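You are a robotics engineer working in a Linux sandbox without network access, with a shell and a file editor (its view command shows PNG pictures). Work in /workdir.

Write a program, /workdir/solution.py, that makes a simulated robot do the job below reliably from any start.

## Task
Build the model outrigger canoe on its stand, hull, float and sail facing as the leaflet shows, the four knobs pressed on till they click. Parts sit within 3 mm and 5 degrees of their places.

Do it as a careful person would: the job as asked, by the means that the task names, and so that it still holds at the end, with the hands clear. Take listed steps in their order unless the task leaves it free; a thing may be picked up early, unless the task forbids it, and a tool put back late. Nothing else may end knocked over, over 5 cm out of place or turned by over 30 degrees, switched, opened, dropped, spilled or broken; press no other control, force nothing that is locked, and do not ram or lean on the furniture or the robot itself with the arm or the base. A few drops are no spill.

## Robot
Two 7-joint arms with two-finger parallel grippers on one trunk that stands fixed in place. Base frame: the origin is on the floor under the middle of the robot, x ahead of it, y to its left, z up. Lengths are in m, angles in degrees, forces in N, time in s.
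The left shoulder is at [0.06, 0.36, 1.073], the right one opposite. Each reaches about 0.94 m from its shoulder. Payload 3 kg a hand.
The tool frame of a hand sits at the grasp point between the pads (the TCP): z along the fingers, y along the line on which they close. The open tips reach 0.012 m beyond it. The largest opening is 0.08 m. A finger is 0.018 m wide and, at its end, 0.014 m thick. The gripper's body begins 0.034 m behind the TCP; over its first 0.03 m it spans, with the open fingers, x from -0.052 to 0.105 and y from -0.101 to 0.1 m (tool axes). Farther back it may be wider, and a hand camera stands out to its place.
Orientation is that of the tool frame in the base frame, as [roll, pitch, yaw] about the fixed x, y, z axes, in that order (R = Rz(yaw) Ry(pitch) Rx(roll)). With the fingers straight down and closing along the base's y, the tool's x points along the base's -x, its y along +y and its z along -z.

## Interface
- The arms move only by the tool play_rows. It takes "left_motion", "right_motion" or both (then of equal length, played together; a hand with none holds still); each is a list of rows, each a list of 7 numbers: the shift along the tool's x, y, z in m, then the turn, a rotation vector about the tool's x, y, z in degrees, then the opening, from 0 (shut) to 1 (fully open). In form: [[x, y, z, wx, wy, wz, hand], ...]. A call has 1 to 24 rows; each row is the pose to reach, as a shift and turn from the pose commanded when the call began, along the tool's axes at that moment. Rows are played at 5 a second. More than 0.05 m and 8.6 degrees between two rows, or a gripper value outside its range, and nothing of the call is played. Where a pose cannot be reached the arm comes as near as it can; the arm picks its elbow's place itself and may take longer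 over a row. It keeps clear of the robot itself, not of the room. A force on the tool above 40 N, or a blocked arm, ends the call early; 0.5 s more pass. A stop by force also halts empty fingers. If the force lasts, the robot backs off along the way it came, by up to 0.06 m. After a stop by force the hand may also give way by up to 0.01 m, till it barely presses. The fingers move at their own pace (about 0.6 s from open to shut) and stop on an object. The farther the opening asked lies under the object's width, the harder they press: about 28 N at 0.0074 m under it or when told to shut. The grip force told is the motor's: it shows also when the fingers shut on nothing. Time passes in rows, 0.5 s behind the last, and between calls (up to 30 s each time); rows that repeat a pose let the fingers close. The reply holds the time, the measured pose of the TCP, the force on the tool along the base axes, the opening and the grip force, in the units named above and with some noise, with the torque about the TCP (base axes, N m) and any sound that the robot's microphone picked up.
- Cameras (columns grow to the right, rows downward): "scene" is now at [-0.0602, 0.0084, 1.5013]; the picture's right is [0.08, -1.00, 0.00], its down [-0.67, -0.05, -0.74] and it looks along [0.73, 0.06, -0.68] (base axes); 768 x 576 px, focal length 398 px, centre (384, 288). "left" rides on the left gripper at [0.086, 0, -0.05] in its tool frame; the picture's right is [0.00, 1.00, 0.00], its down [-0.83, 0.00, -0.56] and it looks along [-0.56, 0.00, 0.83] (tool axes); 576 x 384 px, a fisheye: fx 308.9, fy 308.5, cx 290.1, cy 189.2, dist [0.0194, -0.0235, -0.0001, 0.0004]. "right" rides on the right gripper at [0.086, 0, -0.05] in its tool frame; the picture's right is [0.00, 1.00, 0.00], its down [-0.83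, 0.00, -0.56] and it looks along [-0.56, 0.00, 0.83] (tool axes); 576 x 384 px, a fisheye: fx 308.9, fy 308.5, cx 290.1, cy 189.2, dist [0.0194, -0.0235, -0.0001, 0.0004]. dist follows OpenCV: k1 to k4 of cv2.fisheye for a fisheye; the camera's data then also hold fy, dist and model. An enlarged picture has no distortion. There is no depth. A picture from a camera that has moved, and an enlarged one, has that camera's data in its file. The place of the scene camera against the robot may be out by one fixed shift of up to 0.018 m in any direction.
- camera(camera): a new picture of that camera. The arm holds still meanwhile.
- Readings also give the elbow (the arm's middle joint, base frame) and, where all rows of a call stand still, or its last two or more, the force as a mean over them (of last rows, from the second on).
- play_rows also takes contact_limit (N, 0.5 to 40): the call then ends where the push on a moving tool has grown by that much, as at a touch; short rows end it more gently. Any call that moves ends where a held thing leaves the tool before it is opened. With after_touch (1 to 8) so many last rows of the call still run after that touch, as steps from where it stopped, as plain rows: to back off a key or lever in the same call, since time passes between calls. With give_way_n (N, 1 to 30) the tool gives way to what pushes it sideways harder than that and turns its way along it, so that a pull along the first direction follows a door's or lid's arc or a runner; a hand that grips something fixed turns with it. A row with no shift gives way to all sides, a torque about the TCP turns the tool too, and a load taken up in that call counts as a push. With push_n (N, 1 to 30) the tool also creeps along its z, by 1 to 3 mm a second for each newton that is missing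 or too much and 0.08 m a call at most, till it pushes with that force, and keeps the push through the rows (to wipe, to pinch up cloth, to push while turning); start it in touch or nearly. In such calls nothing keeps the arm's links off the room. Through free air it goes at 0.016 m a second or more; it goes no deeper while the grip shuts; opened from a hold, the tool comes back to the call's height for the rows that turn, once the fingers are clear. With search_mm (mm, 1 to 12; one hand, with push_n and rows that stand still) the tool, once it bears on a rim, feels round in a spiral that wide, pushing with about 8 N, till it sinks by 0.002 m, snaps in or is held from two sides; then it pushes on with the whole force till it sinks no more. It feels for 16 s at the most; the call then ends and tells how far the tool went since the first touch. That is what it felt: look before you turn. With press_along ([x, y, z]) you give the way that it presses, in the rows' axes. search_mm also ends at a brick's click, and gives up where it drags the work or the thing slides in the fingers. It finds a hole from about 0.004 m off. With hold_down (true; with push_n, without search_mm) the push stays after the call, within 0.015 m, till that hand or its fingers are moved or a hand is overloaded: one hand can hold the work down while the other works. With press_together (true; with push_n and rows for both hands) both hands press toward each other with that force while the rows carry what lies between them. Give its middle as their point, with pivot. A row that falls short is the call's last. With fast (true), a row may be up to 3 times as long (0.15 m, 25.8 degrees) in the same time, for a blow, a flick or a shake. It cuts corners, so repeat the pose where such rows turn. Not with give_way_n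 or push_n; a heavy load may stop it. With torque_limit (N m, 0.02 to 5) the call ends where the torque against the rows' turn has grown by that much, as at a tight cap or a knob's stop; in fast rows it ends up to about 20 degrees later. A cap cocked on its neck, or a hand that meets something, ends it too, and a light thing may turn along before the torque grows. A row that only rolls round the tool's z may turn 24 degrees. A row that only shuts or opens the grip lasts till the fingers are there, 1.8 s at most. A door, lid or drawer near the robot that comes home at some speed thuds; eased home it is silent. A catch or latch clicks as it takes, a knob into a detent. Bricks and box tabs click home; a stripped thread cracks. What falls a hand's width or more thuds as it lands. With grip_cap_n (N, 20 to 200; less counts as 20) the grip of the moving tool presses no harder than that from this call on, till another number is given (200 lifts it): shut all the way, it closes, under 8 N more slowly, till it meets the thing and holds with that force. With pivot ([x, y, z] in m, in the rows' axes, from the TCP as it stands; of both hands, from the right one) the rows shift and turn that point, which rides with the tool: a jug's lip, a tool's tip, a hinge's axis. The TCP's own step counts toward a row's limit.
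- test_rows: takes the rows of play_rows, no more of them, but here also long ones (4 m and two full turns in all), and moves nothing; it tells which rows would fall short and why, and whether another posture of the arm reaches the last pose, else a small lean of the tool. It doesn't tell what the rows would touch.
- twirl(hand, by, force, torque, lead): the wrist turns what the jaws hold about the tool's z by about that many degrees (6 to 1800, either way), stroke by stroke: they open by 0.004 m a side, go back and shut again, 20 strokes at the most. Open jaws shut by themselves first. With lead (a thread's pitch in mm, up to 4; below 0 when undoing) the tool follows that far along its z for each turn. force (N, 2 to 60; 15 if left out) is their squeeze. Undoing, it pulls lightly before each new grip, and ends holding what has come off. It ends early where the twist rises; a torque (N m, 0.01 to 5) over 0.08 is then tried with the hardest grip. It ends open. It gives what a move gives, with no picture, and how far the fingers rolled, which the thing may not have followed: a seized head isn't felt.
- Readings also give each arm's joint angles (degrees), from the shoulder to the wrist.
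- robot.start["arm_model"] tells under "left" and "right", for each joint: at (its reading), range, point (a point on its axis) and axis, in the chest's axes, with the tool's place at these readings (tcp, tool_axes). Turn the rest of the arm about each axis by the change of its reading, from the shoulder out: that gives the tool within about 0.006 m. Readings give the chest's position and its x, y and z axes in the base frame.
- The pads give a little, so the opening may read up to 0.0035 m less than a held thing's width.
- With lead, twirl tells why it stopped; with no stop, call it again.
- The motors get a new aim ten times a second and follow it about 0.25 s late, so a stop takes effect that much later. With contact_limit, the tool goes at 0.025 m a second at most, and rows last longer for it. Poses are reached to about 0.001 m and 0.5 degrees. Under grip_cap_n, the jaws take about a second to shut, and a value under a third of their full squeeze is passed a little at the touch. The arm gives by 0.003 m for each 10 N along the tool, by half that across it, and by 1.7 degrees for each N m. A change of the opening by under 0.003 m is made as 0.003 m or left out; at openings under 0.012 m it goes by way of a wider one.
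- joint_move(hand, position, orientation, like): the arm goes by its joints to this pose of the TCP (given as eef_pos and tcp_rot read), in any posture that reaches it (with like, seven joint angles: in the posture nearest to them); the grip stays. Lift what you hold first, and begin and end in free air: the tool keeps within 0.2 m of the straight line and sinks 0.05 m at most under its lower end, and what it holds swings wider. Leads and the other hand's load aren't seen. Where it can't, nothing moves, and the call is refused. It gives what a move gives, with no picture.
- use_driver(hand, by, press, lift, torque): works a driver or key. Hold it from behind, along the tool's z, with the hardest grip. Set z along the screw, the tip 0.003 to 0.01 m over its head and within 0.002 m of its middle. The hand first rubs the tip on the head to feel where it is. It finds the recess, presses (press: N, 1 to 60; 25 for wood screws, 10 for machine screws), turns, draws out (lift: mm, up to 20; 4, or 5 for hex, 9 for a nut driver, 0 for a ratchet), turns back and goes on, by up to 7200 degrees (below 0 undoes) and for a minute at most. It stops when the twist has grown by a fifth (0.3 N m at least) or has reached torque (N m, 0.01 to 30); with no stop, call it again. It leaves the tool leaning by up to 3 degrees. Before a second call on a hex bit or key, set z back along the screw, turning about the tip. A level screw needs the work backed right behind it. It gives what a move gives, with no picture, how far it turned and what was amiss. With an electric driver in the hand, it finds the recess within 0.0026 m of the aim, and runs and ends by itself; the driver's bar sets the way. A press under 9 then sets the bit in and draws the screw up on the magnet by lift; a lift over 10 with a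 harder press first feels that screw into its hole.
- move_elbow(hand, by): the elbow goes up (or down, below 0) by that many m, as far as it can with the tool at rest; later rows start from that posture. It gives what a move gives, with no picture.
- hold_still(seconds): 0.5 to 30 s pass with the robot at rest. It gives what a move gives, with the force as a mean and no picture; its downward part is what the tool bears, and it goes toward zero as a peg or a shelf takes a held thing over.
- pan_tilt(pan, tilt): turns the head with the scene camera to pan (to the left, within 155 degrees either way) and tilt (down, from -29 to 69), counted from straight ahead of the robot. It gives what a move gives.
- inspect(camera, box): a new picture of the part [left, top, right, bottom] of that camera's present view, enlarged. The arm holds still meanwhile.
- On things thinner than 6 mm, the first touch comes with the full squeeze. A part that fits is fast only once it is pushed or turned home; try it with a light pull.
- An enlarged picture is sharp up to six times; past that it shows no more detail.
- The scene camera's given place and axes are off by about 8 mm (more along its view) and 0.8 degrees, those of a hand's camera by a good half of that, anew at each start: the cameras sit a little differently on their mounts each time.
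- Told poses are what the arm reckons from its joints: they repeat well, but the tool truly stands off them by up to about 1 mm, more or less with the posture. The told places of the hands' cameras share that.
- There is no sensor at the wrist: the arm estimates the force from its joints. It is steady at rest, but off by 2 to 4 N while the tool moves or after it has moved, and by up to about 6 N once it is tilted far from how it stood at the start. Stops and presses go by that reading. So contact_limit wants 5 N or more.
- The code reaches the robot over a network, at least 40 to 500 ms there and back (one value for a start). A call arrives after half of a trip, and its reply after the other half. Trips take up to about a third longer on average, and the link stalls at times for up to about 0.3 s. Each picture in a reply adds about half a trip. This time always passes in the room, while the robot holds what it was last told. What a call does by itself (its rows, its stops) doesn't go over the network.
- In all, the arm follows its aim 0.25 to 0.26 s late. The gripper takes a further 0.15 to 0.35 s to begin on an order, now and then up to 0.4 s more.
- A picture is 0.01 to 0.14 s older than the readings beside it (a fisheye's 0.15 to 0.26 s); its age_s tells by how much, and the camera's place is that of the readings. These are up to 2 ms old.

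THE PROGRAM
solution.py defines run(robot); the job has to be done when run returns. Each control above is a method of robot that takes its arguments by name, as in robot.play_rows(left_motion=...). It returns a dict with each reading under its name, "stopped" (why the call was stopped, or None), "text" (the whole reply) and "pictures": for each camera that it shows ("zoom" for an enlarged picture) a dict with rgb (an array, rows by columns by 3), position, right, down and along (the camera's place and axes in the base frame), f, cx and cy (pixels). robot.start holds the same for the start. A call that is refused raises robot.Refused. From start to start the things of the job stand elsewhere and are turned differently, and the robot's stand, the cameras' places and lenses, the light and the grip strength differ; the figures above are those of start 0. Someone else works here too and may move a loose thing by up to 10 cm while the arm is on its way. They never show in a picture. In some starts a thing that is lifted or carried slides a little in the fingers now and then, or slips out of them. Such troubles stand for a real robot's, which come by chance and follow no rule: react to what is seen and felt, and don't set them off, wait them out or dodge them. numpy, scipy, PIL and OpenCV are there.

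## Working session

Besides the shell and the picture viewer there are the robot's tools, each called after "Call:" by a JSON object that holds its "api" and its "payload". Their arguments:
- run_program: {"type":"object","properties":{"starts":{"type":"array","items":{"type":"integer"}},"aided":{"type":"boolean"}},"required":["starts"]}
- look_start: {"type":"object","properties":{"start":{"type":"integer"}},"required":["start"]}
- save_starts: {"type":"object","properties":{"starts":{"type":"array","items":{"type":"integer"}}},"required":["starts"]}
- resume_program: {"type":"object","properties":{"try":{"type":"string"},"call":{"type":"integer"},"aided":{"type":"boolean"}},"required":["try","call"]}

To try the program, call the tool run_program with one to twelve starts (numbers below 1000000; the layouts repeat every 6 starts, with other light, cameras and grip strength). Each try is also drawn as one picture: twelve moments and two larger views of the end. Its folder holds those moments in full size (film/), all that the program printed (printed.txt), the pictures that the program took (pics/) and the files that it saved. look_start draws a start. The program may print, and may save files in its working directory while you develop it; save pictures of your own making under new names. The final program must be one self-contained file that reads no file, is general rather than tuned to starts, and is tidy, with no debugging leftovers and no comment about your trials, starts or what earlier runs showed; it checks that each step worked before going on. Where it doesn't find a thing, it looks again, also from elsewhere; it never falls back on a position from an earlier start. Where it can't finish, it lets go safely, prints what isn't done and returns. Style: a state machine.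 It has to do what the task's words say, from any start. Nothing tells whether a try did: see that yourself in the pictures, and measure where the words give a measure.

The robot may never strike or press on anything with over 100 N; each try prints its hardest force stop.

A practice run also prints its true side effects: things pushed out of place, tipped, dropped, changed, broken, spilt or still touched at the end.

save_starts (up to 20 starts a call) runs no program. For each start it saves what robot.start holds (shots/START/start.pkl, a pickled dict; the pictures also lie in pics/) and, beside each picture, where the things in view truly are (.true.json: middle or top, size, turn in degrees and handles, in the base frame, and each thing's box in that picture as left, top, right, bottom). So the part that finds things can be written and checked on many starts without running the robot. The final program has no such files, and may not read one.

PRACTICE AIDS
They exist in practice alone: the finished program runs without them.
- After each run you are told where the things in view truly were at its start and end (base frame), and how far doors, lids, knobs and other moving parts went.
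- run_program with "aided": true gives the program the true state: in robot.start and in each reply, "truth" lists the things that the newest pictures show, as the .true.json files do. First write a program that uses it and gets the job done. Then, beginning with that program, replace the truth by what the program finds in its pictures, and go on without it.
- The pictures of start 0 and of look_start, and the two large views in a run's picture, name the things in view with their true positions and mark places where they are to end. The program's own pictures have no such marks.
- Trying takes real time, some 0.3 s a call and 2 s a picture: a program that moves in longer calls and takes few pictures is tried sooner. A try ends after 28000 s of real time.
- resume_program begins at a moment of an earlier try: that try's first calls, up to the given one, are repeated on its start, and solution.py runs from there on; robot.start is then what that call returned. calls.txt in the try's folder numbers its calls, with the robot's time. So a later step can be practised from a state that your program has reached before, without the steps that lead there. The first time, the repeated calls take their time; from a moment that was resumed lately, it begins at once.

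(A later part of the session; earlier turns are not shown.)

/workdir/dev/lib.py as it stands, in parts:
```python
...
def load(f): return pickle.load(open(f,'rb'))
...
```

Call:
{"api": "run_program", "payload": {"starts": [12,13,14,15,16,17]}}

```text
start 12: the program ran to its end; ended at 323 s after 184 calls; force stops 7, the hardest at 58 N; side effects: none; picture: runs/029_start12/film.png
truly, at the start (base frame, m): canoe stand middle [0.804, 0.091, 0.751], turned -93.0 degrees; canoe hull middle [0.643, 0.061, 0.772], turned -81.0 degrees; outrigger float middle [0.865, 0.279, 0.772], turned 0.0 degrees; canoe sail middle [0.852, -0.254, 0.859], turned 155.0 degrees; deck cover middle [0.826, 0.349, 0.763], turned 163.0 degrees; canoe seat middle [0.606, 0.308, 0.749], turned -85.0 degrees; cross boom middle [0.788, -0.094, 0.745], turned -10.0 degrees; deck cover middle [0.842, 0.443, 0.763], turned 35.0 degrees; canoe seat middle [0.707, 0.399, 0.749], turned -92.0 degrees; cross boom middle [0.809, -0.151, 0.745], turned 2.0 degrees; boom knob middle [0.655, -0.194, 0.747], turned 160.0 degrees; boom knob middle [0.641, -0.245, 0.747], turned 145.0 degrees; boom knob middle [0.697, -0.166, 0.747], turned 165.0 degrees; boom knob middle [0.706, -0.224, 0.747], turned 162.0 degrees; mast holder middle [0.796, -0.229, 0.756], turned 155.0 degrees
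truly, at the end (base frame, m): canoe stand middle [0.626, 0.07, 0.751], turned -89.0 degrees; canoe hull middle [0.671, 0.07, 0.789], turned -90.0 degrees; outrigger float middle [0.622, 0.084, 0.767], turned -90.0 degrees; canoe sail middle [0.852, -0.254, 0.859], turned 155.0 degrees; deck cover middle [0.826, 0.349, 0.763], turned 163.0 degrees; canoe seat middle [0.606, 0.308, 0.749], turned -85.0 degrees; cross boom middle [0.788, -0.094, 0.745], turned -10.0 degrees; deck cover middle [0.842, 0.443, 0.763], turned 35.0 degrees; canoe seat middle [0.707, 0.399, 0.749], turned -92.0 degrees; cross boom middle [0.809, -0.151, 0.745], turned 2.0 degrees; boom knob middle [0.655, -0.194, 0.747], turned 160.0 degrees; boom knob middle [0.641, -0.245, 0.747], turned 145.0 degrees; boom knob middle [0.697, -0.166, 0.747], turned 165.0 degrees; boom knob middle [0.706, -0.224, 0.747], turned 162.0 degrees
Trouble: the float left the left hand
Trouble: the left arm was stopped: stopped in row 8 (left hand): the force on the tool passed its limit at 57 N (the readings are from after the stop) (hand on the other arm); the commanded pose is now the measured one
Trouble: the left arm was stopped: stopped in row 8 (right hand): the force on the tool passed its limit at 43 N (the readings are from after the stop) (hand on the other arm); the commanded pose is now the measured one
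Trouble: the left arm was stopped: stopped in row 8 (right hand): the force on the tool passed its limit at 54 N (the readings are from after the stop) (hand on the other arm); the commanded pose is now the measured one
Trouble: the left arm was stopped: stopped in row 8 (right hand): the force on the tool passed its limit at 56 N (the readings are from after the stop) (hand on the other arm); the commanded pose is now the measured one
Trouble: the left arm was stopped: stopped in row 8 (right hand): the force on the tool passed its limit at 58 N (the readings are from after the stop) (hand on the other arm); the commanded pose is now the measured one
Trouble: the left arm was stopped: stopped in row 8 (right hand): the force on the tool passed its limit at 40 N (the readings are from after the stop) (hand on the other arm); the commanded pose is now the measured one
Trouble: the left arm was stopped: stopped in row 8 (right hand): the force on the tool passed its limit at 40 N (the readings are from after the stop) (hand on the other arm); the commanded pose is now the measured one
Not done: float, bow cover, stern cover, bow seat, stern seat, bow boom, stern boom, bow knob of the hull, stern knob of the hull, bow knob of the float, stern knob of the float, sail

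start 13: the program ran to its end; ended at 118 s after 57 calls; force stops 0; side effects: cn hull is still touched; picture: runs/029_start13/film.png
truly, at the start (base frame, m): canoe stand middle [0.829, 0.074, 0.751], turned -77.0 degrees; canoe hull middle [0.624, 0.056, 0.772], turned -91.0 degrees; outrigger float middle [0.812, 0.268, 0.772], turned -1.0 degrees; canoe sail middle [0.85, -0.276, 0.859], turned 153.0 degrees; deck cover middle [0.874, 0.346, 0.763], turned -153.0 degrees; canoe seat middle [0.78, 0.332, 0.749], turned -109.0 degrees; cross boom middle [0.802, -0.104, 0.745], turned -8.0 degrees; deck cover middle [0.804, 0.46, 0.763], turned 37.0 degrees; canoe seat middle [0.63, 0.388, 0.749], turned -99.0 degrees; cross boom middle [0.805, -0.15, 0.745], turned 2.0 degrees; boom knob middle [0.598, -0.184, 0.747], turned 168.0 degrees; boom knob middle [0.681, -0.155, 0.747], turned 169.0 degrees; boom knob middle [0.636, -0.168, 0.747], turned 179.0 degrees; boom knob middle [0.667, -0.217, 0.747], turned 169.0 degrees; mast holder middle [0.796, -0.249, 0.756], turned 153.0 degrees
truly, at the end (base frame, m): canoe stand middle [0.829, 0.074, 0.751], turned -77.0 degrees; canoe hull middle [0.605, -0.311, 1.008], turned -90.0 degrees; outrigger float middle [0.812, 0.268, 0.772], turned -1.0 degrees; canoe sail middle [0.85, -0.276, 0.859], turned 153.0 degrees; deck cover middle [0.874, 0.346, 0.763], turned -153.0 degrees; canoe seat middle [0.78, 0.332, 0.749], turned -109.0 degrees; cross boom middle [0.802, -0.104, 0.745], turned -8.0 degrees; deck cover middle [0.804, 0.46, 0.763], turned 37.0 degrees; canoe seat middle [0.63, 0.388, 0.749], turned -99.0 degrees; cross boom middle [0.805, -0.15, 0.745], turned 2.0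 degrees; boom knob middle [0.598, -0.184, 0.747], turned 168.0 degrees; boom knob middle [0.65, -0.294, 0.747], turned -139.0 degrees; boom knob middle [0.636, -0.168, 0.747], turned 179.0 degrees; boom knob middle [0.667, -0.217, 0.747], turned 169.0 degrees; mast holder middle [0.796, -0.249, 0.756], turned 153.0 degrees; leaflet middle [1.104, 0.075, 0.873], turned -87.0 degrees
Trouble: the stand is not where it was
Trouble: there is no free way for the right hand
Trouble: there is no free way for the right hand
Trouble: there is no free way for the right hand
Trouble: there is no free way for the right hand
Trouble: there is no free way for the right hand
Trouble: there is no free way for the right hand
Trouble: there is no free way for the right hand
Not done: hull, float, bow cover, stern cover, bow seat, stern seat, bow boom, stern boom, bow knob of the hull, stern knob of the hull, bow knob of the float, stern knob of the float, sail

start 14: the program ran to its end; ended at 615 s after 310 calls; force stops 0; side effects: none; picture: runs/029_start14/film.png
truly, at the start (base frame, m): canoe stand middle [0.812, 0.076, 0.751], turned -86.0 degrees; canoe hull middle [0.673, 0.027, 0.772], turned -91.0 degrees; outrigger float middle [0.95, 0.273, 0.772], turned 5.0 degrees; canoe sail middle [0.861, -0.256, 0.859], turned 171.0 degrees; deck cover middle [0.785, 0.361, 0.763], turned 176.0 degrees; canoe seat middle [0.65, 0.298, 0.749], turned -108.0 degrees; cross boom middle [0.805, -0.115, 0.745], turned -2.0 degrees; deck cover middle [0.894, 0.451, 0.763], turned 29.0 degrees; canoe seat middle [0.66, 0.367, 0.749], turned -65.0 degrees; cross boom middle [0.828, -0.168, 0.745], turned 6.0 degrees; boom knob middle [0.622, -0.21, 0.747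], turned -152.0 degrees; boom knob middle [0.708, -0.278, 0.747], turned -169.0 degrees; boom knob middle [0.613, -0.061, 0.747], turned -162.0 degrees; boom knob middle [0.672, -0.232, 0.747], turned 158.0 degrees; mast holder middle [0.8, -0.246, 0.756], turned 171.0 degrees
truly, at the end (base frame, m): canoe stand middle [0.623, 0.052, 0.751], turned -90.0 degrees; canoe hull middle [0.667, 0.051, 0.789], turned -90.0 degrees; outrigger float middle [0.573, 0.051, 0.789], turned -89.0 degrees; canoe sail middle [0.861, -0.256, 0.859], turned 171.0 degrees; deck cover middle [0.668, -0.096, 0.826], turned -90.0 degrees; canoe seat middle [0.65, 0.298, 0.749], turned -108.0 degrees; cross boom middle [0.805, -0.115, 0.745], turned -2.0 degrees; deck cover middle [0.667, 0.199, 0.826], turned 90.0 degrees; canoe seat middle [0.66, 0.367, 0.749], turned -65.0 degrees; cross boom middle [0.649, -0.345, 0.745], turned 0.0 degrees; boom knob middle [0.622, -0.21, 0.747], turned -152.0 degrees; boom knob middle [0.708, -0.278, 0.747], turned -169.0 degrees; boom knob middle [0.623, -0.272, 0.747], turned 96.0 degrees; boom knob middle [0.672, -0.232, 0.747], turned 158.0 degrees
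Trouble: the right arm was stopped: stopped in row 16 (right hand): the arm was blocked (forearm on something outside); the commanded pose is now the measured one
Trouble: the right arm was stopped: stopped in row 5 (right hand): the arm was blocked; the commanded pose is now the measured one
Trouble: the seat is not where it was
Trouble: the seat is not where it was
Trouble: the seat is not where it was
Trouble: the seat is not where it was
Trouble: the seat is not where it was
Trouble: the seat is not where it was
Trouble: the seat is not where it was
Trouble: the seat is not where it was
Not done: bow seat, stern seat, bow boom, stern boom, bow knob of the hull, stern knob of the hull, bow knob of the float, stern knob of the float, sail

start 15: the program ran to its end; ended at 494 s after 281 calls; force stops 0; side effects: none; picture: runs/029_start15/film.png
truly, at the start (base frame, m): canoe stand middle [0.808, 0.098, 0.751], turned -98.0 degrees; canoe hull middle [0.662, 0.077, 0.772], turned -91.0 degrees; outrigger float middle [0.843, 0.27, 0.772], turned -2.0 degrees; canoe sail middle [0.89, -0.255, 0.859], turned 152.0 degrees; deck cover middle [0.823, 0.354, 0.763], turned -171.0 degrees; canoe seat middle [0.615, 0.337, 0.749], turned -80.0 degrees; cross boom middle [0.871, -0.082, 0.745], turned 0.0 degrees; deck cover middle [0.722, 0.469, 0.763], turned 18.0 degrees; canoe seat middle [0.825, 0.444, 0.749], turned -130.0 degrees; cross boom middle [0.795, -0.151, 0.745], turned 1.0 degrees; boom knob middle [0.579, -0.17, 0.747], turned -155.0 degrees; boom knob middle [0.742, -0.293, 0.747], turned -170.0 degrees; boom knob middle [0.722, -0.078, 0.747], turned -142.0 degrees; boom knob middle [0.675, -0.148, 0.747], turned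 158.0 degrees; mast holder middle [0.836, -0.226, 0.756], turned 152.0 degrees
truly, at the end (base frame, m): canoe stand middle [0.625, 0.075, 0.751], turned -90.0 degrees; canoe hull middle [0.67, 0.076, 0.789], turned -91.0 degrees; outrigger float middle [0.575, 0.075, 0.789], turned -90.0 degrees; canoe sail middle [0.89, -0.255, 0.859], turned 152.0 degrees; deck cover middle [0.672, 0.224, 0.826], turned 89.0 degrees; canoe seat middle [0.615, 0.337, 0.749], turned -80.0 degrees; cross boom middle [0.871, -0.082, 0.745], turned 0.0 degrees; deck cover middle [0.668, -0.073, 0.826], turned -91.0 degrees; canoe seat middle [0.67, -0.009, 0.802], turned 89.0 degrees; cross boom middle [0.795, -0.151, 0.745], turned 1.0 degrees; boom knob middle [0.579, -0.17, 0.747], turned -155.0 degrees; boom knob middle [0.742, -0.293, 0.747], turned -170.0 degrees; boom knob middle [0.722, -0.078, 0.747], turned -142.0 degrees; boom knob middle [0.675, -0.148, 0.747], turned 158.0 degrees
Trouble: the seat is not where it was
Trouble: the seat is not where it was
Trouble: the seat is not where it was
Trouble: the seat is not where it was
Trouble: the seat is not where it was
Trouble: the seat is not where it was
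Trouble: the seat is not where it was
Trouble: the right arm was stopped: stopped in row 8 (right hand): the arm was blocked (forearm on something outside); the commanded pose is now the measured one
Not done: stern seat, bow boom, stern boom, bow knob of the hull, stern knob of the hull, bow knob of the float, stern knob of the float, sail

start 16: the program ran to its end; ended at 558 s after 265 calls; force stops 0; side effects: none; picture: runs/029_start16/film.png
truly, at the start (base frame, m): canoe stand middle [0.8, 0.099, 0.751], turned -92.0 degrees; canoe hull middle [0.635, 0.071, 0.772], turned -97.0 degrees; outrigger float middle [0.833, 0.268, 0.772], turned -4.0 degrees; canoe sail middle [0.87, -0.212, 0.859], turned -153.0 degrees; deck cover middle [0.925, 0.349, 0.763], turned 180.0 degrees; canoe seat middle [0.824, 0.335, 0.749], turned -54.0 degrees; cross boom middle [0.776, -0.07, 0.745], turned 0.0 degrees; deck cover middle [0.827, 0.451, 0.763], turned -20.0 degrees; canoe seat middle [0.707, 0.359, 0.749], turned -120.0 degrees; cross boom middle [0.808, -0.151, 0.745], turned 0.0 degrees; boom knob middle [0.677, -0.199, 0.747], turned -176.0 degrees; boom knob middle [0.669, -0.166, 0.747], turned 175.0 degrees; boom knob middle [0.733, -0.107, 0.747], turned -155.0 degrees; boom knob middle [0.618, -0.224, 0.747], turned -153.0 degrees; mast holder middle [0.815, -0.24, 0.756], turned -153.0 degrees
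truly, at the end (base frame, m): canoe stand middle [0.623, 0.074, 0.751], turned -90.0 degrees; canoe hull middle [0.668, 0.073, 0.789], turned -90.0 degrees; outrigger float middle [0.573, 0.074, 0.789], turned -91.0 degrees; canoe sail middle [0.87, -0.212, 0.859], turned -153.0 degrees; deck cover middle [0.669, 0.222, 0.826], turned 90.0 degrees; canoe seat middle [0.824, 0.335, 0.749], turned -54.0 degrees; cross boom middle [0.65, -0.317, 0.745], turned 0.0 degrees; deck cover middle [0.668, -0.075, 0.826], turned -90.0 degrees; canoe seat middle [0.707, 0.359, 0.749], turned -120.0 degrees; cross boom middle [0.808, -0.151, 0.745], turned 0.0 degrees; boom knob middle [0.677, -0.199, 0.747], turned -176.0 degrees; boom knob middle [0.669, -0.166, 0.747], turned 175.0 degrees; boom knob middle [0.733, -0.107, 0.747], turned -155.0 degrees; boom knob middle [0.618, -0.224, 0.747], turned -153.0 degrees; leaflet middle [1.072, 0.0, 0.873], turned -92.0 degrees
Trouble: the seat is not where it was
Trouble: the seat is not where it was
Trouble: the seat is not where it was
Trouble: the seat is not where it was
Trouble: the seat is not where it was
Trouble: the seat is not where it was
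Trouble: the seat is not where it was
Trouble: the seat is not where it was
Not done: bow seat, stern seat, bow boom, stern boom, bow knob of the hull, stern knob of the hull, bow knob of the float, stern knob of the float, sail

start 17: the program ran to its end; ended at 402 s after 200 calls; force stops 0; side effects: none; picture: runs/029_start17/film.png
truly, at the start (base frame, m): canoe stand middle [0.806, 0.091, 0.751], turned -96.0 degrees; canoe hull middle [0.654, 0.05, 0.772], turned -95.0 degrees; outrigger float middle [0.806, 0.269, 0.772], turned 2.0 degrees; canoe sail middle [0.859, -0.279, 0.859], turned -175.0 degrees; deck cover middle [0.792, 0.344, 0.763], turned 170.0 degrees; canoe seat middle [0.631, 0.345, 0.749], turned -79.0 degrees; cross boom middle [0.801, -0.088, 0.745], turned 0.0 degrees; deck cover middle [0.804, 0.452, 0.763], turned 34.0 degrees; canoe seat middle [0.668, 0.4, 0.749], turned -81.0 degrees; cross boom middle [0.855, -0.143, 0.745], turned 6.0 degrees; boom knob middle [0.755, -0.181, 0.747], turned -156.0 degrees; boom knob middle [0.629, -0.207, 0.747], turned 170.0 degrees; boom knob middle [0.807, -0.208, 0.747], turned -161.0 degrees; boom knob middle [0.673, -0.229, 0.747], turned 167.0 degrees
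truly, at the end (base frame, m): canoe stand middle [0.626, 0.064, 0.751], turned -90.0 degrees; canoe hull middle [0.671, 0.064, 0.789], turned -90.0 degrees; outrigger float middle [0.576, 0.064, 0.789], turned -90.0 degrees; canoe sail middle [0.859, -0.279, 0.859], turned -175.0 degrees; deck cover middle [0.671, 0.212, 0.826], turned 90.0 degrees; canoe seat middle [0.631, 0.345, 0.749], turned -79.0 degrees; cross boom middle [0.801, -0.088, 0.745], turned 0.0 degrees; deck cover middle [0.67, -0.083, 0.826], turned -90.0 degrees; canoe seat middle [0.668, 0.4, 0.749], turned -81.0 degrees; cross boom middle [0.855, -0.143, 0.745], turned 6.0 degrees; boom knob middle [0.755, -0.181, 0.747], turned -156.0 degrees; boom knob middle [0.629, -0.207, 0.747], turned 170.0 degrees; boom knob middle [0.807, -0.208, 0.747], turned -161.0 degrees; boom knob middle [0.673, -0.229, 0.747], turned 167.0 degrees
Trouble: the seat is not where it was
Trouble: the seat is not where it was
Trouble: the seat is not where it was
Trouble: the seat is not where it was
Trouble: the seat is not where it was
Trouble: the seat is not where it was
Trouble: the seat is not where it was
Trouble: the seat is not where it was
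Not done: bow seat, stern seat, bow boom, stern boom, bow knob of the hull, stern knob of the hull, bow knob of the float, stern knob of the float, sail
```

```bash
cd /workdir; sed -n '/== pick float/,$p' runs/029_start12/log.txt | cut -c1-230 | head -42; echo; grep -B12 -m2 "was blocked" runs/029_start14/log.txt | grep "play\|==" | cut -c1-130; grep -B8 "was blocked" runs/029_start15/log.txt | grep "play\|==" | cut -c1-130
```

```text
== pick float (call 79, 34s cpu)
c80 134.5 play_rows r 15  [ 418.8 -329.8 1048.9] yaw 0 F [0.6 0.  0.5] w 56.0 g 0 j3 7 j7 0 ey -0.34 
c81 138.7 play_rows l 14  [849.4 278.6 807.7] yaw 1 F [-1.5 -0.7  1. ] w 35.6 g 0 j3 -3 j7 6 ey 0.32 
c82 view 28 left f=260
   fit float q 0.59 c 0.73 n 284 d [-0.16  1.07 -0.08  0.01 -0.   -0.38] sd 0.07 at [864.2 279.9 739.9] 0.0 [-0. -0.]
c83 140.3 play_rows l 1  [849.5 279.9 789.9] yaw 0 F [-0.3  0.8 -0.2] w 35.6 g 0 j3 -3 j7 5 ey 0.32 
c84 view 29 left f=250
   fit float q 0.57 c 0.70 n 306 d [ 0.42  0.13 -0.06  0.01  0.03  0.02] sd 0.06 at [864.6 280.  739.9] 0.1 [ 0. -0.]
c85 141.9 play_rows l 2  [849.4 279.7 776.2] yaw 0 F [ 0.4 -0.5  1.4] w 35.6 g 0 j3 -3 j7 5 ey 0.32 
c86 143.1 play_rows l 3  [849.2 279.9 763.2] yaw -0 F [-0.1  1.3  1.5] w 35.6 g 0 j3 -3 j7 5 ey 0.33 
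c87 144.5 play_rows l 2  [849.3 279.9 763.4] yaw -0 F [-0.5  0.9  0.6] w 22.4 g 44 j3 -3 j7 5 ey 0.33 
c88 145.7 play_rows l 3  [849.6 280.  782.8] yaw -0 F [-0.6  1.4 -0.1] w 22.4 g 44 j3 -3 j7 5 ey 0.32 
c89 view 30 left f=233
   fit float q 0.69 c 0.86 n 291 d [-1.44  0.24 -2.9   0.29  0.81  0.06] sd 0.19 at [863.6 280.2 756.6] 0.1 [ 1.1 -0.3]
   fit float q 0.69 c 0.86 n 290 d [-1.41  0.26 -3.    0.31  0.87  0.07] sd 0.19 at [863.6 280.3 756.5] 0.1 [ 1.2 -0.3]
== bring float (call 89, 37s cpu)
c90 152.0 play_rows l 20  [603.2 159.6 892. ] yaw -55 F [-0.5 -0.3 -0.2] w 22.4 g 44 j3 9 j7 -32 ey 0.31 
c91 154.2 play_rows l 10  [573.8  84.4 838.3] yaw -90 F [ 0.  -1.1  0.4] w 0.0 g 34 j3 13 j7 -55 ey 0.29 stopped in row 9 (left hand): the held thing left the tool; the commanded pose is now the measured one
SAY Trouble: the float left the left hand
== recover float (call 91, 38s cpu)
c92 156.0 play_rows l 6  [573.6  84.6 888.4] yaw -90 F [ 0.9 -0.3  1.5] w 0.0 g 34 j3 15 j7 -57 ey 0.30 
== survey float (call 92, 38s cpu)
c93 160.2 play_rows l 15  [ 550.4  290.2 1120.1] yaw 0 F [-0.4 -0.8  0.5] w 0.0 g 34 j3 11 j7 7 ey 0.34 
c94 161.2 play_rows l 2  [ 550.5  290.  1120.1] yaw 0 F [-0.7 -0.8  0.4] w 0.0 g 34 j3 11 j7 7 ey 0.34 
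c95 view 31 left f=284
c96 163.7 play_rows r 6  [ 530.3 -160.8 1130. ] yaw -0 F [-0.8 -1.2  0.7] w 0.0 g 31 j3 24 j7 23 ey -0.33 
c97 164.7 play_rows r 2  [ 529.9 -160.3 1129.7] yaw 0 F [-0.9 -0.9  0.7] w 0.0 g 31 j3 24 j7 23 ey -0.33 
c98 view 32 right f=286
c99 172.3 play_rows l 5  [ 659.9  419.6 1100.3] yaw -0 F [-0.4 -0.9 -0.1] w 0.0 g 34 j3 2 j7 -8 ey 0.37 
c100 173.3 play_rows l 2  [ 659.8  419.6 1099.9] yaw -0 F [ 0.8 -0.6 -0.2] w 0.0 g 34 j3 2 j7 -8 ey 0.37 
c101 view 33 left f=285
c102 175.8 play_rows r 5  [ 620.5  -20.5 1119.7] yaw -0 F [ 0.4 -1.5 -0.5] w 0.0 g 30 j3 33 j7 44 ey -0.31 
c103 176.8 play_rows r 2  [ 620.3  -20.3 1119.7] yaw 0 F [ 0.1 -0.7 -0.2] w 0.0 g 31 j3 33 j7 44 ey -0.31 
c104 view 34 right f=285
c105 181.2 play_rows l 8  [ 629.9  156.3 1097. ] yaw 2 F [-1.7 -1.  -0.2] w 0.0 g 34 j3 16 j7 25 ey 0.33 stops so far: 1, the hardest at 57 N | stopped in row 8 (left hand): the force on the tool passed its limit at 57 N (the read
SAY Trouble: the left arm was stopped: stopped in row 8 (left hand): the force on the tool passed its limit at 57 N (the readings are from after the stop) (hand on the other arm); the commanded pose is now the measured one
== recover float (call 105, 48s cpu)
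== survey float (call 105, 48s cpu)
c106 183.4 play_rows l 4  [ 549.8  292.1 1121.4] yaw 0 F [ 1.1 -1.5 -1.6] w 0.0 g 34 j3 7 j7 9 ey 0.35 stops so far: 1, the hardest at 57 N
c107 184.4 play_rows l 2  [ 550.   292.  1122.2] yaw 0 F [-0.2 -2.5 -1. ] w 0.0 g 34 j3 7 j7 9 ey 0.35 stops so far: 1, the hardest at 57 N
c108 view 35 left f=285
c109 186.7 play_rows r 4  [ 530.2 -160.1 1129.7] yaw 0 F [0.8 1.4 0.9] w 0.0 g 31 j3 25 j7 22 ey -0.32 stops so far: 1, the hardest at 57 N

c46 90.6 play_rows r 20  [ 638.8 -221.3  975.6] yaw 5 F [-2.   1.5  0.4] w 13.3 g 29 j3 20 j7 25 ey -0.35 
c47 95.3 play_rows r 19  [ 588.9 -345.4  772.2] yaw -0 F [-2.3  0.9 -0.1] w 13.3 g 29 j3 -39 j7 71 ey -0.28 
c49 96.9 play_rows r 2  [ 588.4 -345.   764.2] yaw -0 F [-2.8  1.6  1.4] w 13.3 g 29 j3 -38 j7 65 ey -0.28 
c50 98.3 play_rows r 4  [ 588.  -344.6  757. ] yaw 0 F [-3.3  0.3  0.3] w 13.3 g 30 j3 -38 j7 64 ey -0.27 
c51 99.7 play_rows r 2  [ 587.9 -344.6  757. ] yaw 0 F [-3.2  0.4  0.5] w 21.3 g 0 j3 -38 j7 64 ey -0.27 
c52 101.3 play_rows r 5  [ 588.4 -344.9  797.5] yaw 0 F [-2.3  1.5 -0.2] w 21.3 g 0 j3 -34 j7 67 ey -0.31 
== choose hull (call 53, 30s cpu)
== pick_aside hull (call 53, 32s cpu)
c54 110.5 play_rows r 20  [ 544.7 -247.2  868.7] yaw 64 F [-3.2  2.1 -0.2] w 28.1 g 0 j3 64 j7 -31 ey -0.48 the right forearm lean
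== choose stern seat (call 280, 124s cpu)
== pick stern seat (call 280, 124s cpu)
c281 493.3 play_rows r 10  [ 488.4 -219.8 1072.7] yaw 0 F [ -4.9 -25.2   1.3] w 0.0 g 33 j3 125 j7 46 ey -0.52 the right forearm l
```

View /workdir/runs/029_start12/film.png

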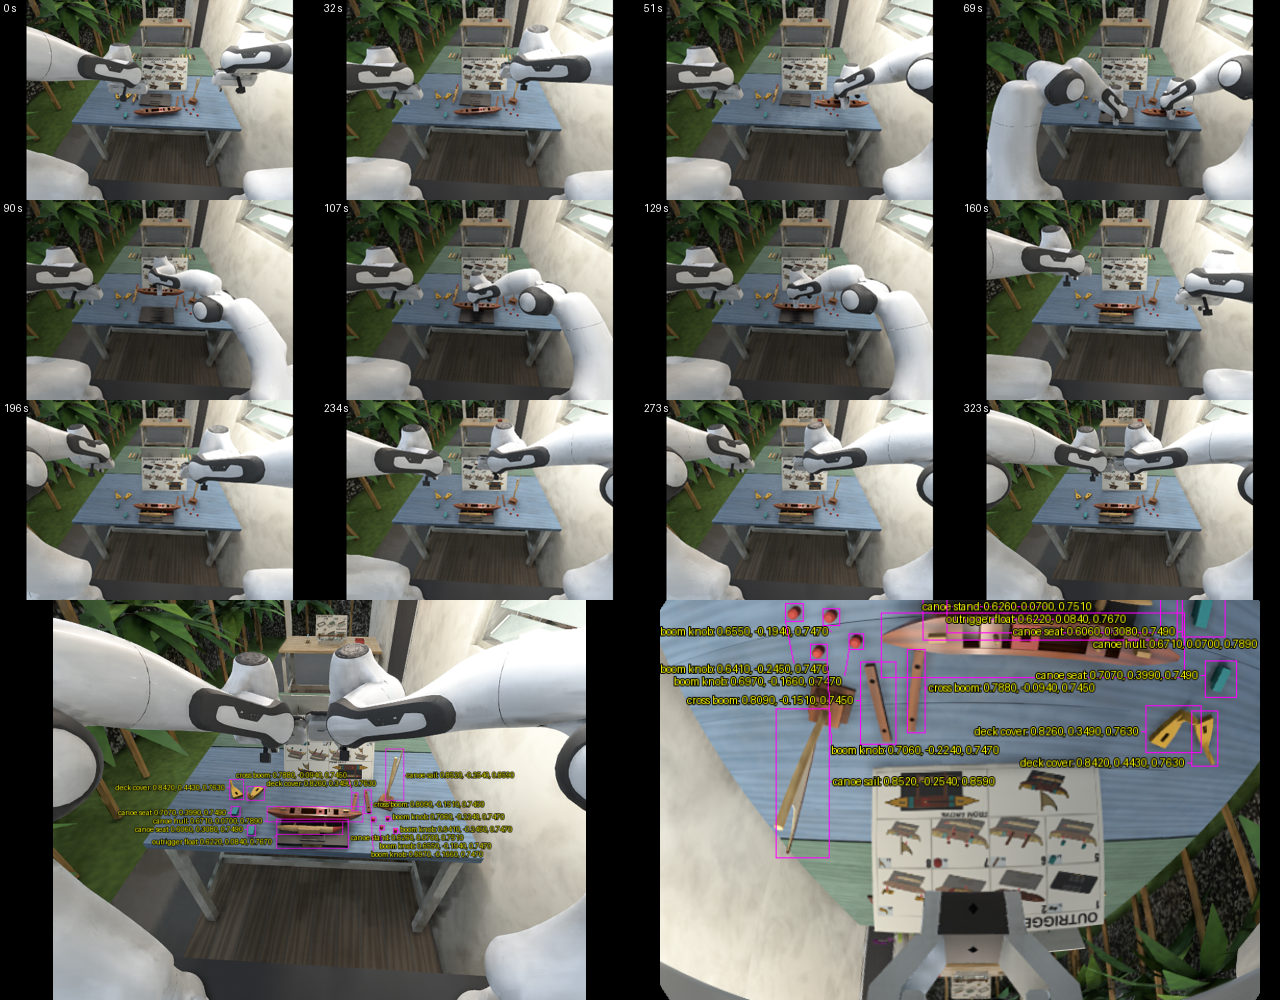

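```bash
cd /workdir; grep "play_rows r" runs/029_start15/log.txt | tail -32 | grep -v " r 2 " | awk '{print}' | sed 's/F \[[^]]*\]//' | cut -c1-260; echo;  grep "play_rows r" runs/029_start14/log.txt | sed -n '4,32p' | grep -v " r 2 " | sed 's/F \[[^]]*\]//' | cut -c1-260; python3 - <<'E'
import pickle
s=pickle.load(open('/workdir/runs/023_start0/s0214_pick.pkl','rb'))['start']['arm_model']['right']
for k,v in s.items(): print(k,v)
E
```

```text
c181 301.3 play_rows r 10  [ 418.2 -328.8 1049.6] yaw -0  w 0.0 g 33 j3 8 j7 1 ey -0.34 
c188 316.4 play_rows r 6  [ 529.  -160.  1130.3] yaw 0  w 0.0 g 33 j3 24 j7 22 ey -0.32 
c194 327.2 play_rows r 5  [ 621.4  -20.3 1120.3] yaw -0  w 0.0 g 34 j3 34 j7 44 ey -0.31 
c197 332.3 play_rows r 10  [ 418.2 -329.3 1051. ] yaw 0  w 0.0 g 33 j3 12 j7 -2 ey -0.33 
c206 349.1 play_rows r 6  [ 530.4 -160.3 1129.7] yaw -0  w 0.0 g 33 j3 29 j7 21 ey -0.32 
c212 360.4 play_rows r 5  [ 620.   -20.1 1119.7] yaw 0  w 0.0 g 33 j3 39 j7 45 ey -0.31 
c215 365.5 play_rows r 10  [ 419.8 -330.3 1049.7] yaw 0  w 0.0 g 33 j3 16 j7 -4 ey -0.32 
c224 382.0 play_rows r 6  [ 530.5 -160.  1129.4] yaw 0  w 0.0 g 33 j3 35 j7 18 ey -0.30 
c230 392.7 play_rows r 5  [ 620.5  -20.8 1119.2] yaw -0  w 0.0 g 33 j3 46 j7 47 ey -0.32 
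c233 397.9 play_rows r 10  [ 419.  -329.8 1052.3] yaw 0  w 0.0 g 34 j3 20 j7 -6 ey -0.30 
c240 413.1 play_rows r 6  [ 530.  -159.9 1129.8] yaw -0  w 0.0 g 33 j3 39 j7 17 ey -0.29 
c246 424.1 play_rows r 5  [ 619.8  -20.1 1120.5] yaw -0  w 0.0 g 34 j3 53 j7 49 ey -0.33 
c249 429.2 play_rows r 10  [ 418.7 -329.7 1049.2] yaw -0  w 0.0 g 33 j3 25 j7 -9 ey -0.28 
c256 444.5 play_rows r 6  [ 530.9 -160.5 1129.9] yaw -0  w 0.0 g 34 j3 45 j7 13 ey -0.28 
c262 455.1 play_rows r 5  [ 620.2  -19.6 1120.2] yaw 0  w 0.0 g 33 j3 62 j7 51 ey -0.34 
c265 460.2 play_rows r 10  [ 418.8 -330.3 1050.7] yaw 0  w 0.0 g 33 j3 30 j7 -12 ey -0.26 
c272 475.4 play_rows r 6  [ 531.3 -160.7 1130.1] yaw -0  w 0.0 g 33 j3 51 j7 9 ey -0.26 
c278 486.9 play_rows r 5  [ 620.8  -21.4 1120.8] yaw -0  w 0.0 g 33 j3 113 j7 24 ey -0.22 
c281 493.3 play_rows r 10  [ 488.4 -219.8 1072.7] yaw 0  w 0.0 g 33 j3 125 j7 46 ey -0.52 the right forearm leant on something, up to 66 N | hardest press of base, trunk or arm so far: 47 N | stops so far: 1 | stopped in row 8 (right hand): the arm was blocked

c14 15.9 play_rows r 3  [ 530.4 -158.9 1130.4] yaw -0  w 0.0 g 23 j3 13 j7 27 ey -0.34 
c17 29.5 play_rows r 6  [ 419.8 -331.1 1050.3] yaw -0  w 0.0 g 23 j3 -2 j7 6 ey -0.37 
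c37 77.5 play_rows r 13  [ 763.6 -173.5  801.2] yaw 6  w 25.8 g 0 j3 8 j7 35 ey -0.32 
c39 79.0 play_rows r 1  [ 766.6 -175.6  780.6] yaw 6  w 25.8 g 0 j3 6 j7 36 ey -0.32 
c44 84.3 play_rows r 3  [ 767.3 -175.7  775.7] yaw 6  w 13.3 g 29 j3 6 j7 36 ey -0.32 
c46 90.6 play_rows r 20  [ 638.8 -221.3  975.6] yaw 5  w 13.3 g 29 j3 20 j7 25 ey -0.35 
c47 95.3 play_rows r 19  [ 588.9 -345.4  772.2] yaw -0  w 13.3 g 29 j3 -39 j7 71 ey -0.28 
c50 98.3 play_rows r 4  [ 588.  -344.6  757. ] yaw 0  w 13.3 g 30 j3 -38 j7 64 ey -0.27 
c52 101.3 play_rows r 5  [ 588.4 -344.9  797.5] yaw 0  w 21.3 g 0 j3 -34 j7 67 ey -0.31 
c54 110.5 play_rows r 20  [ 544.7 -247.2  868.7] yaw 64  w 28.1 g 0 j3 64 j7 -31 ey -0.48 the right forearm leant on something, up to 33 N | stops so far: 1 | stopped in row 16 (right hand): the arm was blocked (forearm on something outside); the commanded pos
c55 112.3 play_rows r 6  [ 545.  -247.   918.4] yaw 64  w 28.1 g 0 j3 80 j7 -35 ey -0.48 stops so far: 1
c59 119.5 play_rows r 9  [ 530.4 -160.8 1130.7] yaw -0  w 0.0 g 21 j3 141 j7 44 ey -0.43 stops so far: 1
c63 137.2 play_rows r 10  [611.7 -60.4 799. ] yaw 12  w 28.1 g 0 j3 145 j7 -7 ey -0.14 stops so far: 1
c65 138.9 play_rows r 1  [610.5 -61.6 778.4] yaw 12  w 28.1 g 0 j3 144 j7 -10 ey -0.13 stops so far: 1
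c70 144.3 play_rows r 3  [612.2 -60.7 773.3] yaw 13  w 15.2 g 29 j3 144 j7 -10 ey -0.13 stops so far: 1
c72 151.1 play_rows r 20  [ 621.1 -241.1  909.9] yaw -75  w 15.2 g 29 j3 114 j7 58 ey -0.17 stops so far: 1
c73 153.9 play_rows r 11  [ 622.6 -271.8  768.2] yaw -90  w 15.2 g 29 j3 129 j7 62 ey -0.15 stops so far: 1
c76 156.9 play_rows r 4  [ 622.9 -270.8  754. ] yaw -90  w 15.2 g 29 j3 131 j7 61 ey -0.14 stops so far: 1
at [1.66, -19.28, 4.59, 142.0, 1.83, 57.27, 4.95]
range [[-164.0, 164.0], [-99.0, 99.0], [-164.0, 164.0], [6.0, 174.0], [-164.0, 164.0], [-33.0, 179.0], [-209.0, 119.0]]
point [[0.06, -0.36, 0.0], [0.06, -0.36, 0.0], [-0.0443, -0.363, 0.2983], [0.0331, -0.3542, 0.3254], [0.399, -0.3195, 0.1869], [0.399, -0.3195, 0.1869], [0.4866, -0.3118, 0.0799]]
axis [[0.0, 0.0, 1.0], [-0.0289, 0.9996, 0.0], [-0.33, -0.0096, 0.9439], [-0.1043, 0.9942, -0.0264], [0.8377, 0.0735, -0.5412], [-0.0872, 0.9962, 0.0004], [-0.0006, 0.0003, -1.0]]
slides [False, False, False, False, False, False, False]
tcp [0.4866, -0.3117, -0.0201]
tool_axes [[-1.0, -0.0008, 0.0006], [-0.0008, 1.0, 0.0003], [-0.0006, 0.0003, -1.0]]
```

```bash
cd /workdir && ls && wc -l src/*.py dev/*.py && cat src/10_geometry.py src/20_shapes.py
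```

```text
dev
pics
runs
shots
solution.py
src
start0
    83 src/10_geometry.py
   130 src/20_shapes.py
   150 src/30_parts.py
   294 src/40_fit.py
   223 src/50_arms.py
   284 src/60_room.py
    80 src/70_sight.py
   452 src/80_job.py
    69 dev/ba.py
    70 dev/base.py
    10 dev/build.py
    37 dev/explore_common.py
    41 dev/fingerba.py
    30 dev/fingercal.py
    85 dev/hooks.py
    25 dev/kin.py
    58 dev/lib.py
     8 dev/mont.py
   107 dev/old_fit.py
   111 dev/old_shapes.py
    19 dev/oldlib.py
    64 dev/pmodels.py
    18 dev/rect.py
    13 dev/show.py
    73 dev/sim.py
    17 dev/x.py
    28 dev/x_motion.py
    20 dev/x_motion2.py
    25 dev/x_motion3.py
  2624 total
import itertools
from dataclasses import dataclass, field
from functools import cached_property

import cv2
import numpy as np
from scipy.spatial import ConvexHull, cKDTree
from scipy.spatial.transform import Rotation

MM = 0.001
DEG = np.pi / 180
UP = np.array([0.0, 0.0, 1.0])


# ---------------------------------------------------------------- geometry

def turn(axis, degrees):
    """Rotation matrix about the axis 'x', 'y' or 'z'."""
    return Rotation.from_euler(axis, degrees, degrees=True).as_matrix()


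def frame(position=(0, 0, 0), rotation=np.eye(3)):
    pose = np.eye(4)
    pose[:3, :3], pose[:3, 3] = rotation, position
    return pose


def flat(x, y, z, yaw=0.0):
    return frame((x, y, z), turn('z', yaw))


def inverse(pose):
    return frame(-pose[:3, :3].T @ pose[:3, 3], pose[:3, :3].T)


def carry(pose, points):
    return np.asarray(points) @ pose[:3, :3].T + pose[:3, 3]


def shifted(pose, shift):
    return frame(pose[:3, 3] + shift, pose[:3, :3])


def raised(pose, height):
    return shifted(pose, UP * height)


def rotvec(rotation):
    return Rotation.from_matrix(rotation).as_rotvec()


def nudged(pose, step):
    """The pose shifted by step[:3] and turned about its own origin by step[3:]."""
    return frame(pose[:3, 3] + step[:3], Rotation.from_rotvec(step[3:]).as_matrix() @ pose[:3, :3])


def difference(pose, origin):
    """The step that nudges origin onto pose."""
    return np.r_[pose[:3, 3] - origin[:3, 3], rotvec(pose[:3, :3] @ origin[:3, :3].T)]


def apart(a, b):
    """Distance and angle (degrees) between two poses."""
    step = difference(a, b)
    return np.linalg.norm(step[:3]), np.linalg.norm(step[3:]) / DEG


def between(a, b, share):
    return nudged(a, difference(b, a) * share)


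def yaw_of(pose):
    return np.arctan2(pose[1, 0], pose[0, 0]) / DEG


def lean_of(pose):
    return np.arccos(np.clip(pose[2, 2], -1, 1)) / DEG


def unit(vectors):
    return vectors / (np.linalg.norm(vectors, axis=-1, keepdims=True) + 1e-12)


# ------------------------------------------------------------------ shapes

class Shape:
    """A rigid shape made of lofted solids and rims of holes. It is described in mm."""

    def __init__(self):
        self.blocks, self.quads, self.lines = [], [], []

    def loft(self, rings, colour, convex=True, crease=32, drawn=True):
        rings = np.array(rings, float) * MM
        ahead = np.roll(rings, -1, 1)
        centres = rings.mean(1, keepdims=True)
        sides = unit(np.cross(ahead[1:] - rings[:-1], rings[1:] - ahead[:-1]))
        outward = (rings + ahead) / 2 - centres
        sides *= np.sign(np.sum(sides * (outward[1:] + outward[:-1])))
        caps = []
        for end, inner in ((0, 1), (-1, -2)):
            normal = unit(np.cross(rings[end] - centres[end], ahead[end] - centres[end]).sum(0))
            normal *= np.sign(normal @ (centres[end] - centres[inner])[0])
            caps.append(np.broadcast_to(normal, (1, *rings.shape[1:])))
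            self.quads += [(a, b, centres[end, 0], centres[end, 0]) for a, b in zip(rings[end], ahead[end])]
        self.quads += zip(*(c.reshape(-1, 3) for c in (rings[:-1], ahead[:-1], ahead[1:], rings[1:])))
        faces = np.concatenate([caps[0], sides, caps[1]])
        solid = len(self.blocks)
        if drawn:
            self._add_lines(rings, ahead, faces[:-1], faces[1:], crease, solid)
            self._add_lines(rings[:-1], rings[1:], sides, np.roll(sides, 1, 1), crease, solid)
        pieces = [rings] if convex else [rings[i:i + 2] for i in range(len(rings) - 1)]
        self.blocks += [(piece.reshape(-1, 3), colour, solid) for piece in pieces]
        return solid

    def _add_lines(self, start, end, left, right, crease, solid):
        start, end, left, right = (a.reshape(-1, 3) for a in (start, end, left, right))
        sharp = np.sum(left * right, 1) <= np.cos(crease * DEG)
        self.lines.append(np.c_[start, end, left, right, sharp, np.full(len(start), solid)])

    def prism(self, outline, low, high, colour, **options):
        return self.loft([[(x, y, z) for x, y in outline] for z in (low, high)], colour, **options)

    def box(self, x, y, z, colour, **options):
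        return self.prism(rectangle(x, y), *z, colour, **options)

    def lathe(self, x, y, profile, colour, sides=20, **options):
        return self.loft([[(a, b, z) for a, b in circle(x, y, r, sides)] for z, r in profile], colour, **options)

    def rim(self, ring, normal, solid):
        """The outline of a hole in a flat face."""
        ring = np.array(ring, float) * MM
        normals = np.broadcast_to(np.array(normal, float), ring.shape)
        self._add_lines(ring, np.roll(ring, -1, 0), normals, normals, 0, solid)

    def wire(self, start, end):
        """A bare edge that shows from every side."""
        self._add_lines(np.array(start) * MM, np.array(end) * MM, UP, -UP, 0, -2)

    def finish(self):
        pieces = []
        for line in itertools.chain(*self.lines):
            ends = np.linspace(line[0:3], line[3:6], 2 + int(np.linalg.norm(line[3:6] - line[0:3]) / (50 * MM)))
            pieces += [np.r_[start, end, line[6:]] for start, end in zip(ends, ends[1:])]
        self.lines = np.reshape(pieces, (-1, 14))
        self.corners = np.concatenate([block[0] for block in self.blocks])
        self.low, self.high = self.corners.min(0), self.corners.max(0)
        self.middle = (self.low + self.high) / 2
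        self.radius = np.linalg.norm(self.corners - self.middle, axis=1).max()
        self.planes = [np.unique(ConvexHull(block[0]).equations.round(5), axis=0) for block in self.blocks]
        return self

    @cached_property
    def cloud(self):
        """Points all over the surface, a few mm apart."""
        pitch, points = max(3 * MM, self.radius / 35), []
        for a, b, c, d in self.quads:
            u = np.linspace(0, 1, 2 + int(np.linalg.norm(b - a) / pitch))[:, None, None]
            v = np.linspace(0, 1, 2 + int(np.linalg.norm(d - a) / pitch))[None, :, None]
            points.append(((a + u * (b - a)) * (1 - v) + (d + u * (c - d)) * v).reshape(-1, 3))
        points = np.concatenate(points)
        return points[np.unique(np.round(points / (0.6 * pitch)), axis=0, return_index=True)[1]]

    @cached_property
    def paint(self):
        """Points spread through the shape, by colour, with the colour's share of a match."""
        random, groups = np.random.default_rng(0), {}
        for (corners, colour, _), planes in zip(self.blocks, self.planes):
            points = random.uniform(corners.min(0), corners.max(0), (3000, 3))
            points = points[np.all(points @ planes[:, :3].T + planes[:, 3] < 0, 1)]
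            groups.setdefault(colour, []).append((points, np.full(len(points), ConvexHull(corners).area / len(points))))
        paint = []
        for colour, parts in groups.items():
            points, area = (np.concatenate(part) for part in zip(*parts))
            share = 0.15 if paint else 1.15 - 0.15 * len(groups)
            paint.append((colour, random.choice(points, int(110 * share), p=area / area.sum())))
        return paint

    def hides(self, eye, points, solids):
        """Which points lie behind this shape. A point isn't hidden by the solid that it belongs to."""
        rays = points - eye
        reach = 1 - 0.3 * MM / np.linalg.norm(rays, axis=1)
        hidden = np.zeros(len(points), bool)
        for (corners, _, solid), planes in zip(self.blocks, self.planes):
            centre = corners.mean(0) - eye
            size = np.linalg.norm(corners - eye - centre, axis=1).max()
            near = np.linalg.norm(np.cross(unit(rays), centre), axis=1) < size
            index = np.flatnonzero(near & ~hidden & (solids != solid))
            rate = rays[index] @ planes[:, :3].T
            rate[np.abs(rate) < 1e-12] = 1e-12
            crossing = -(planes[:, :3] @ eye + planes[:, 3] + 0.03 * MM) / rate
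            enter = np.where(rate < 0, crossing, 0).max(1, initial=0)
            leave = np.where(rate > 0, crossing, 1).min(1, initial=1)
            hidden[index] = enter < np.minimum(leave, reach[index])
        return hidden


def rectangle(x, y):
    return [(x[0], y[0]), (x[1], y[0]), (x[1], y[1]), (x[0], y[1])]


def circle(x, y, radius, sides=20):
    angles = np.arange(sides) * 2 * np.pi / sides
    return list(zip(x + radius * np.cos(angles), y + radius * np.sin(angles)))


def at_height(outline, z):
    return [(x, y, z) for x, y in outline]


def span(size, middle=0.0):
    return middle - size / 2, middle + size / 2
```

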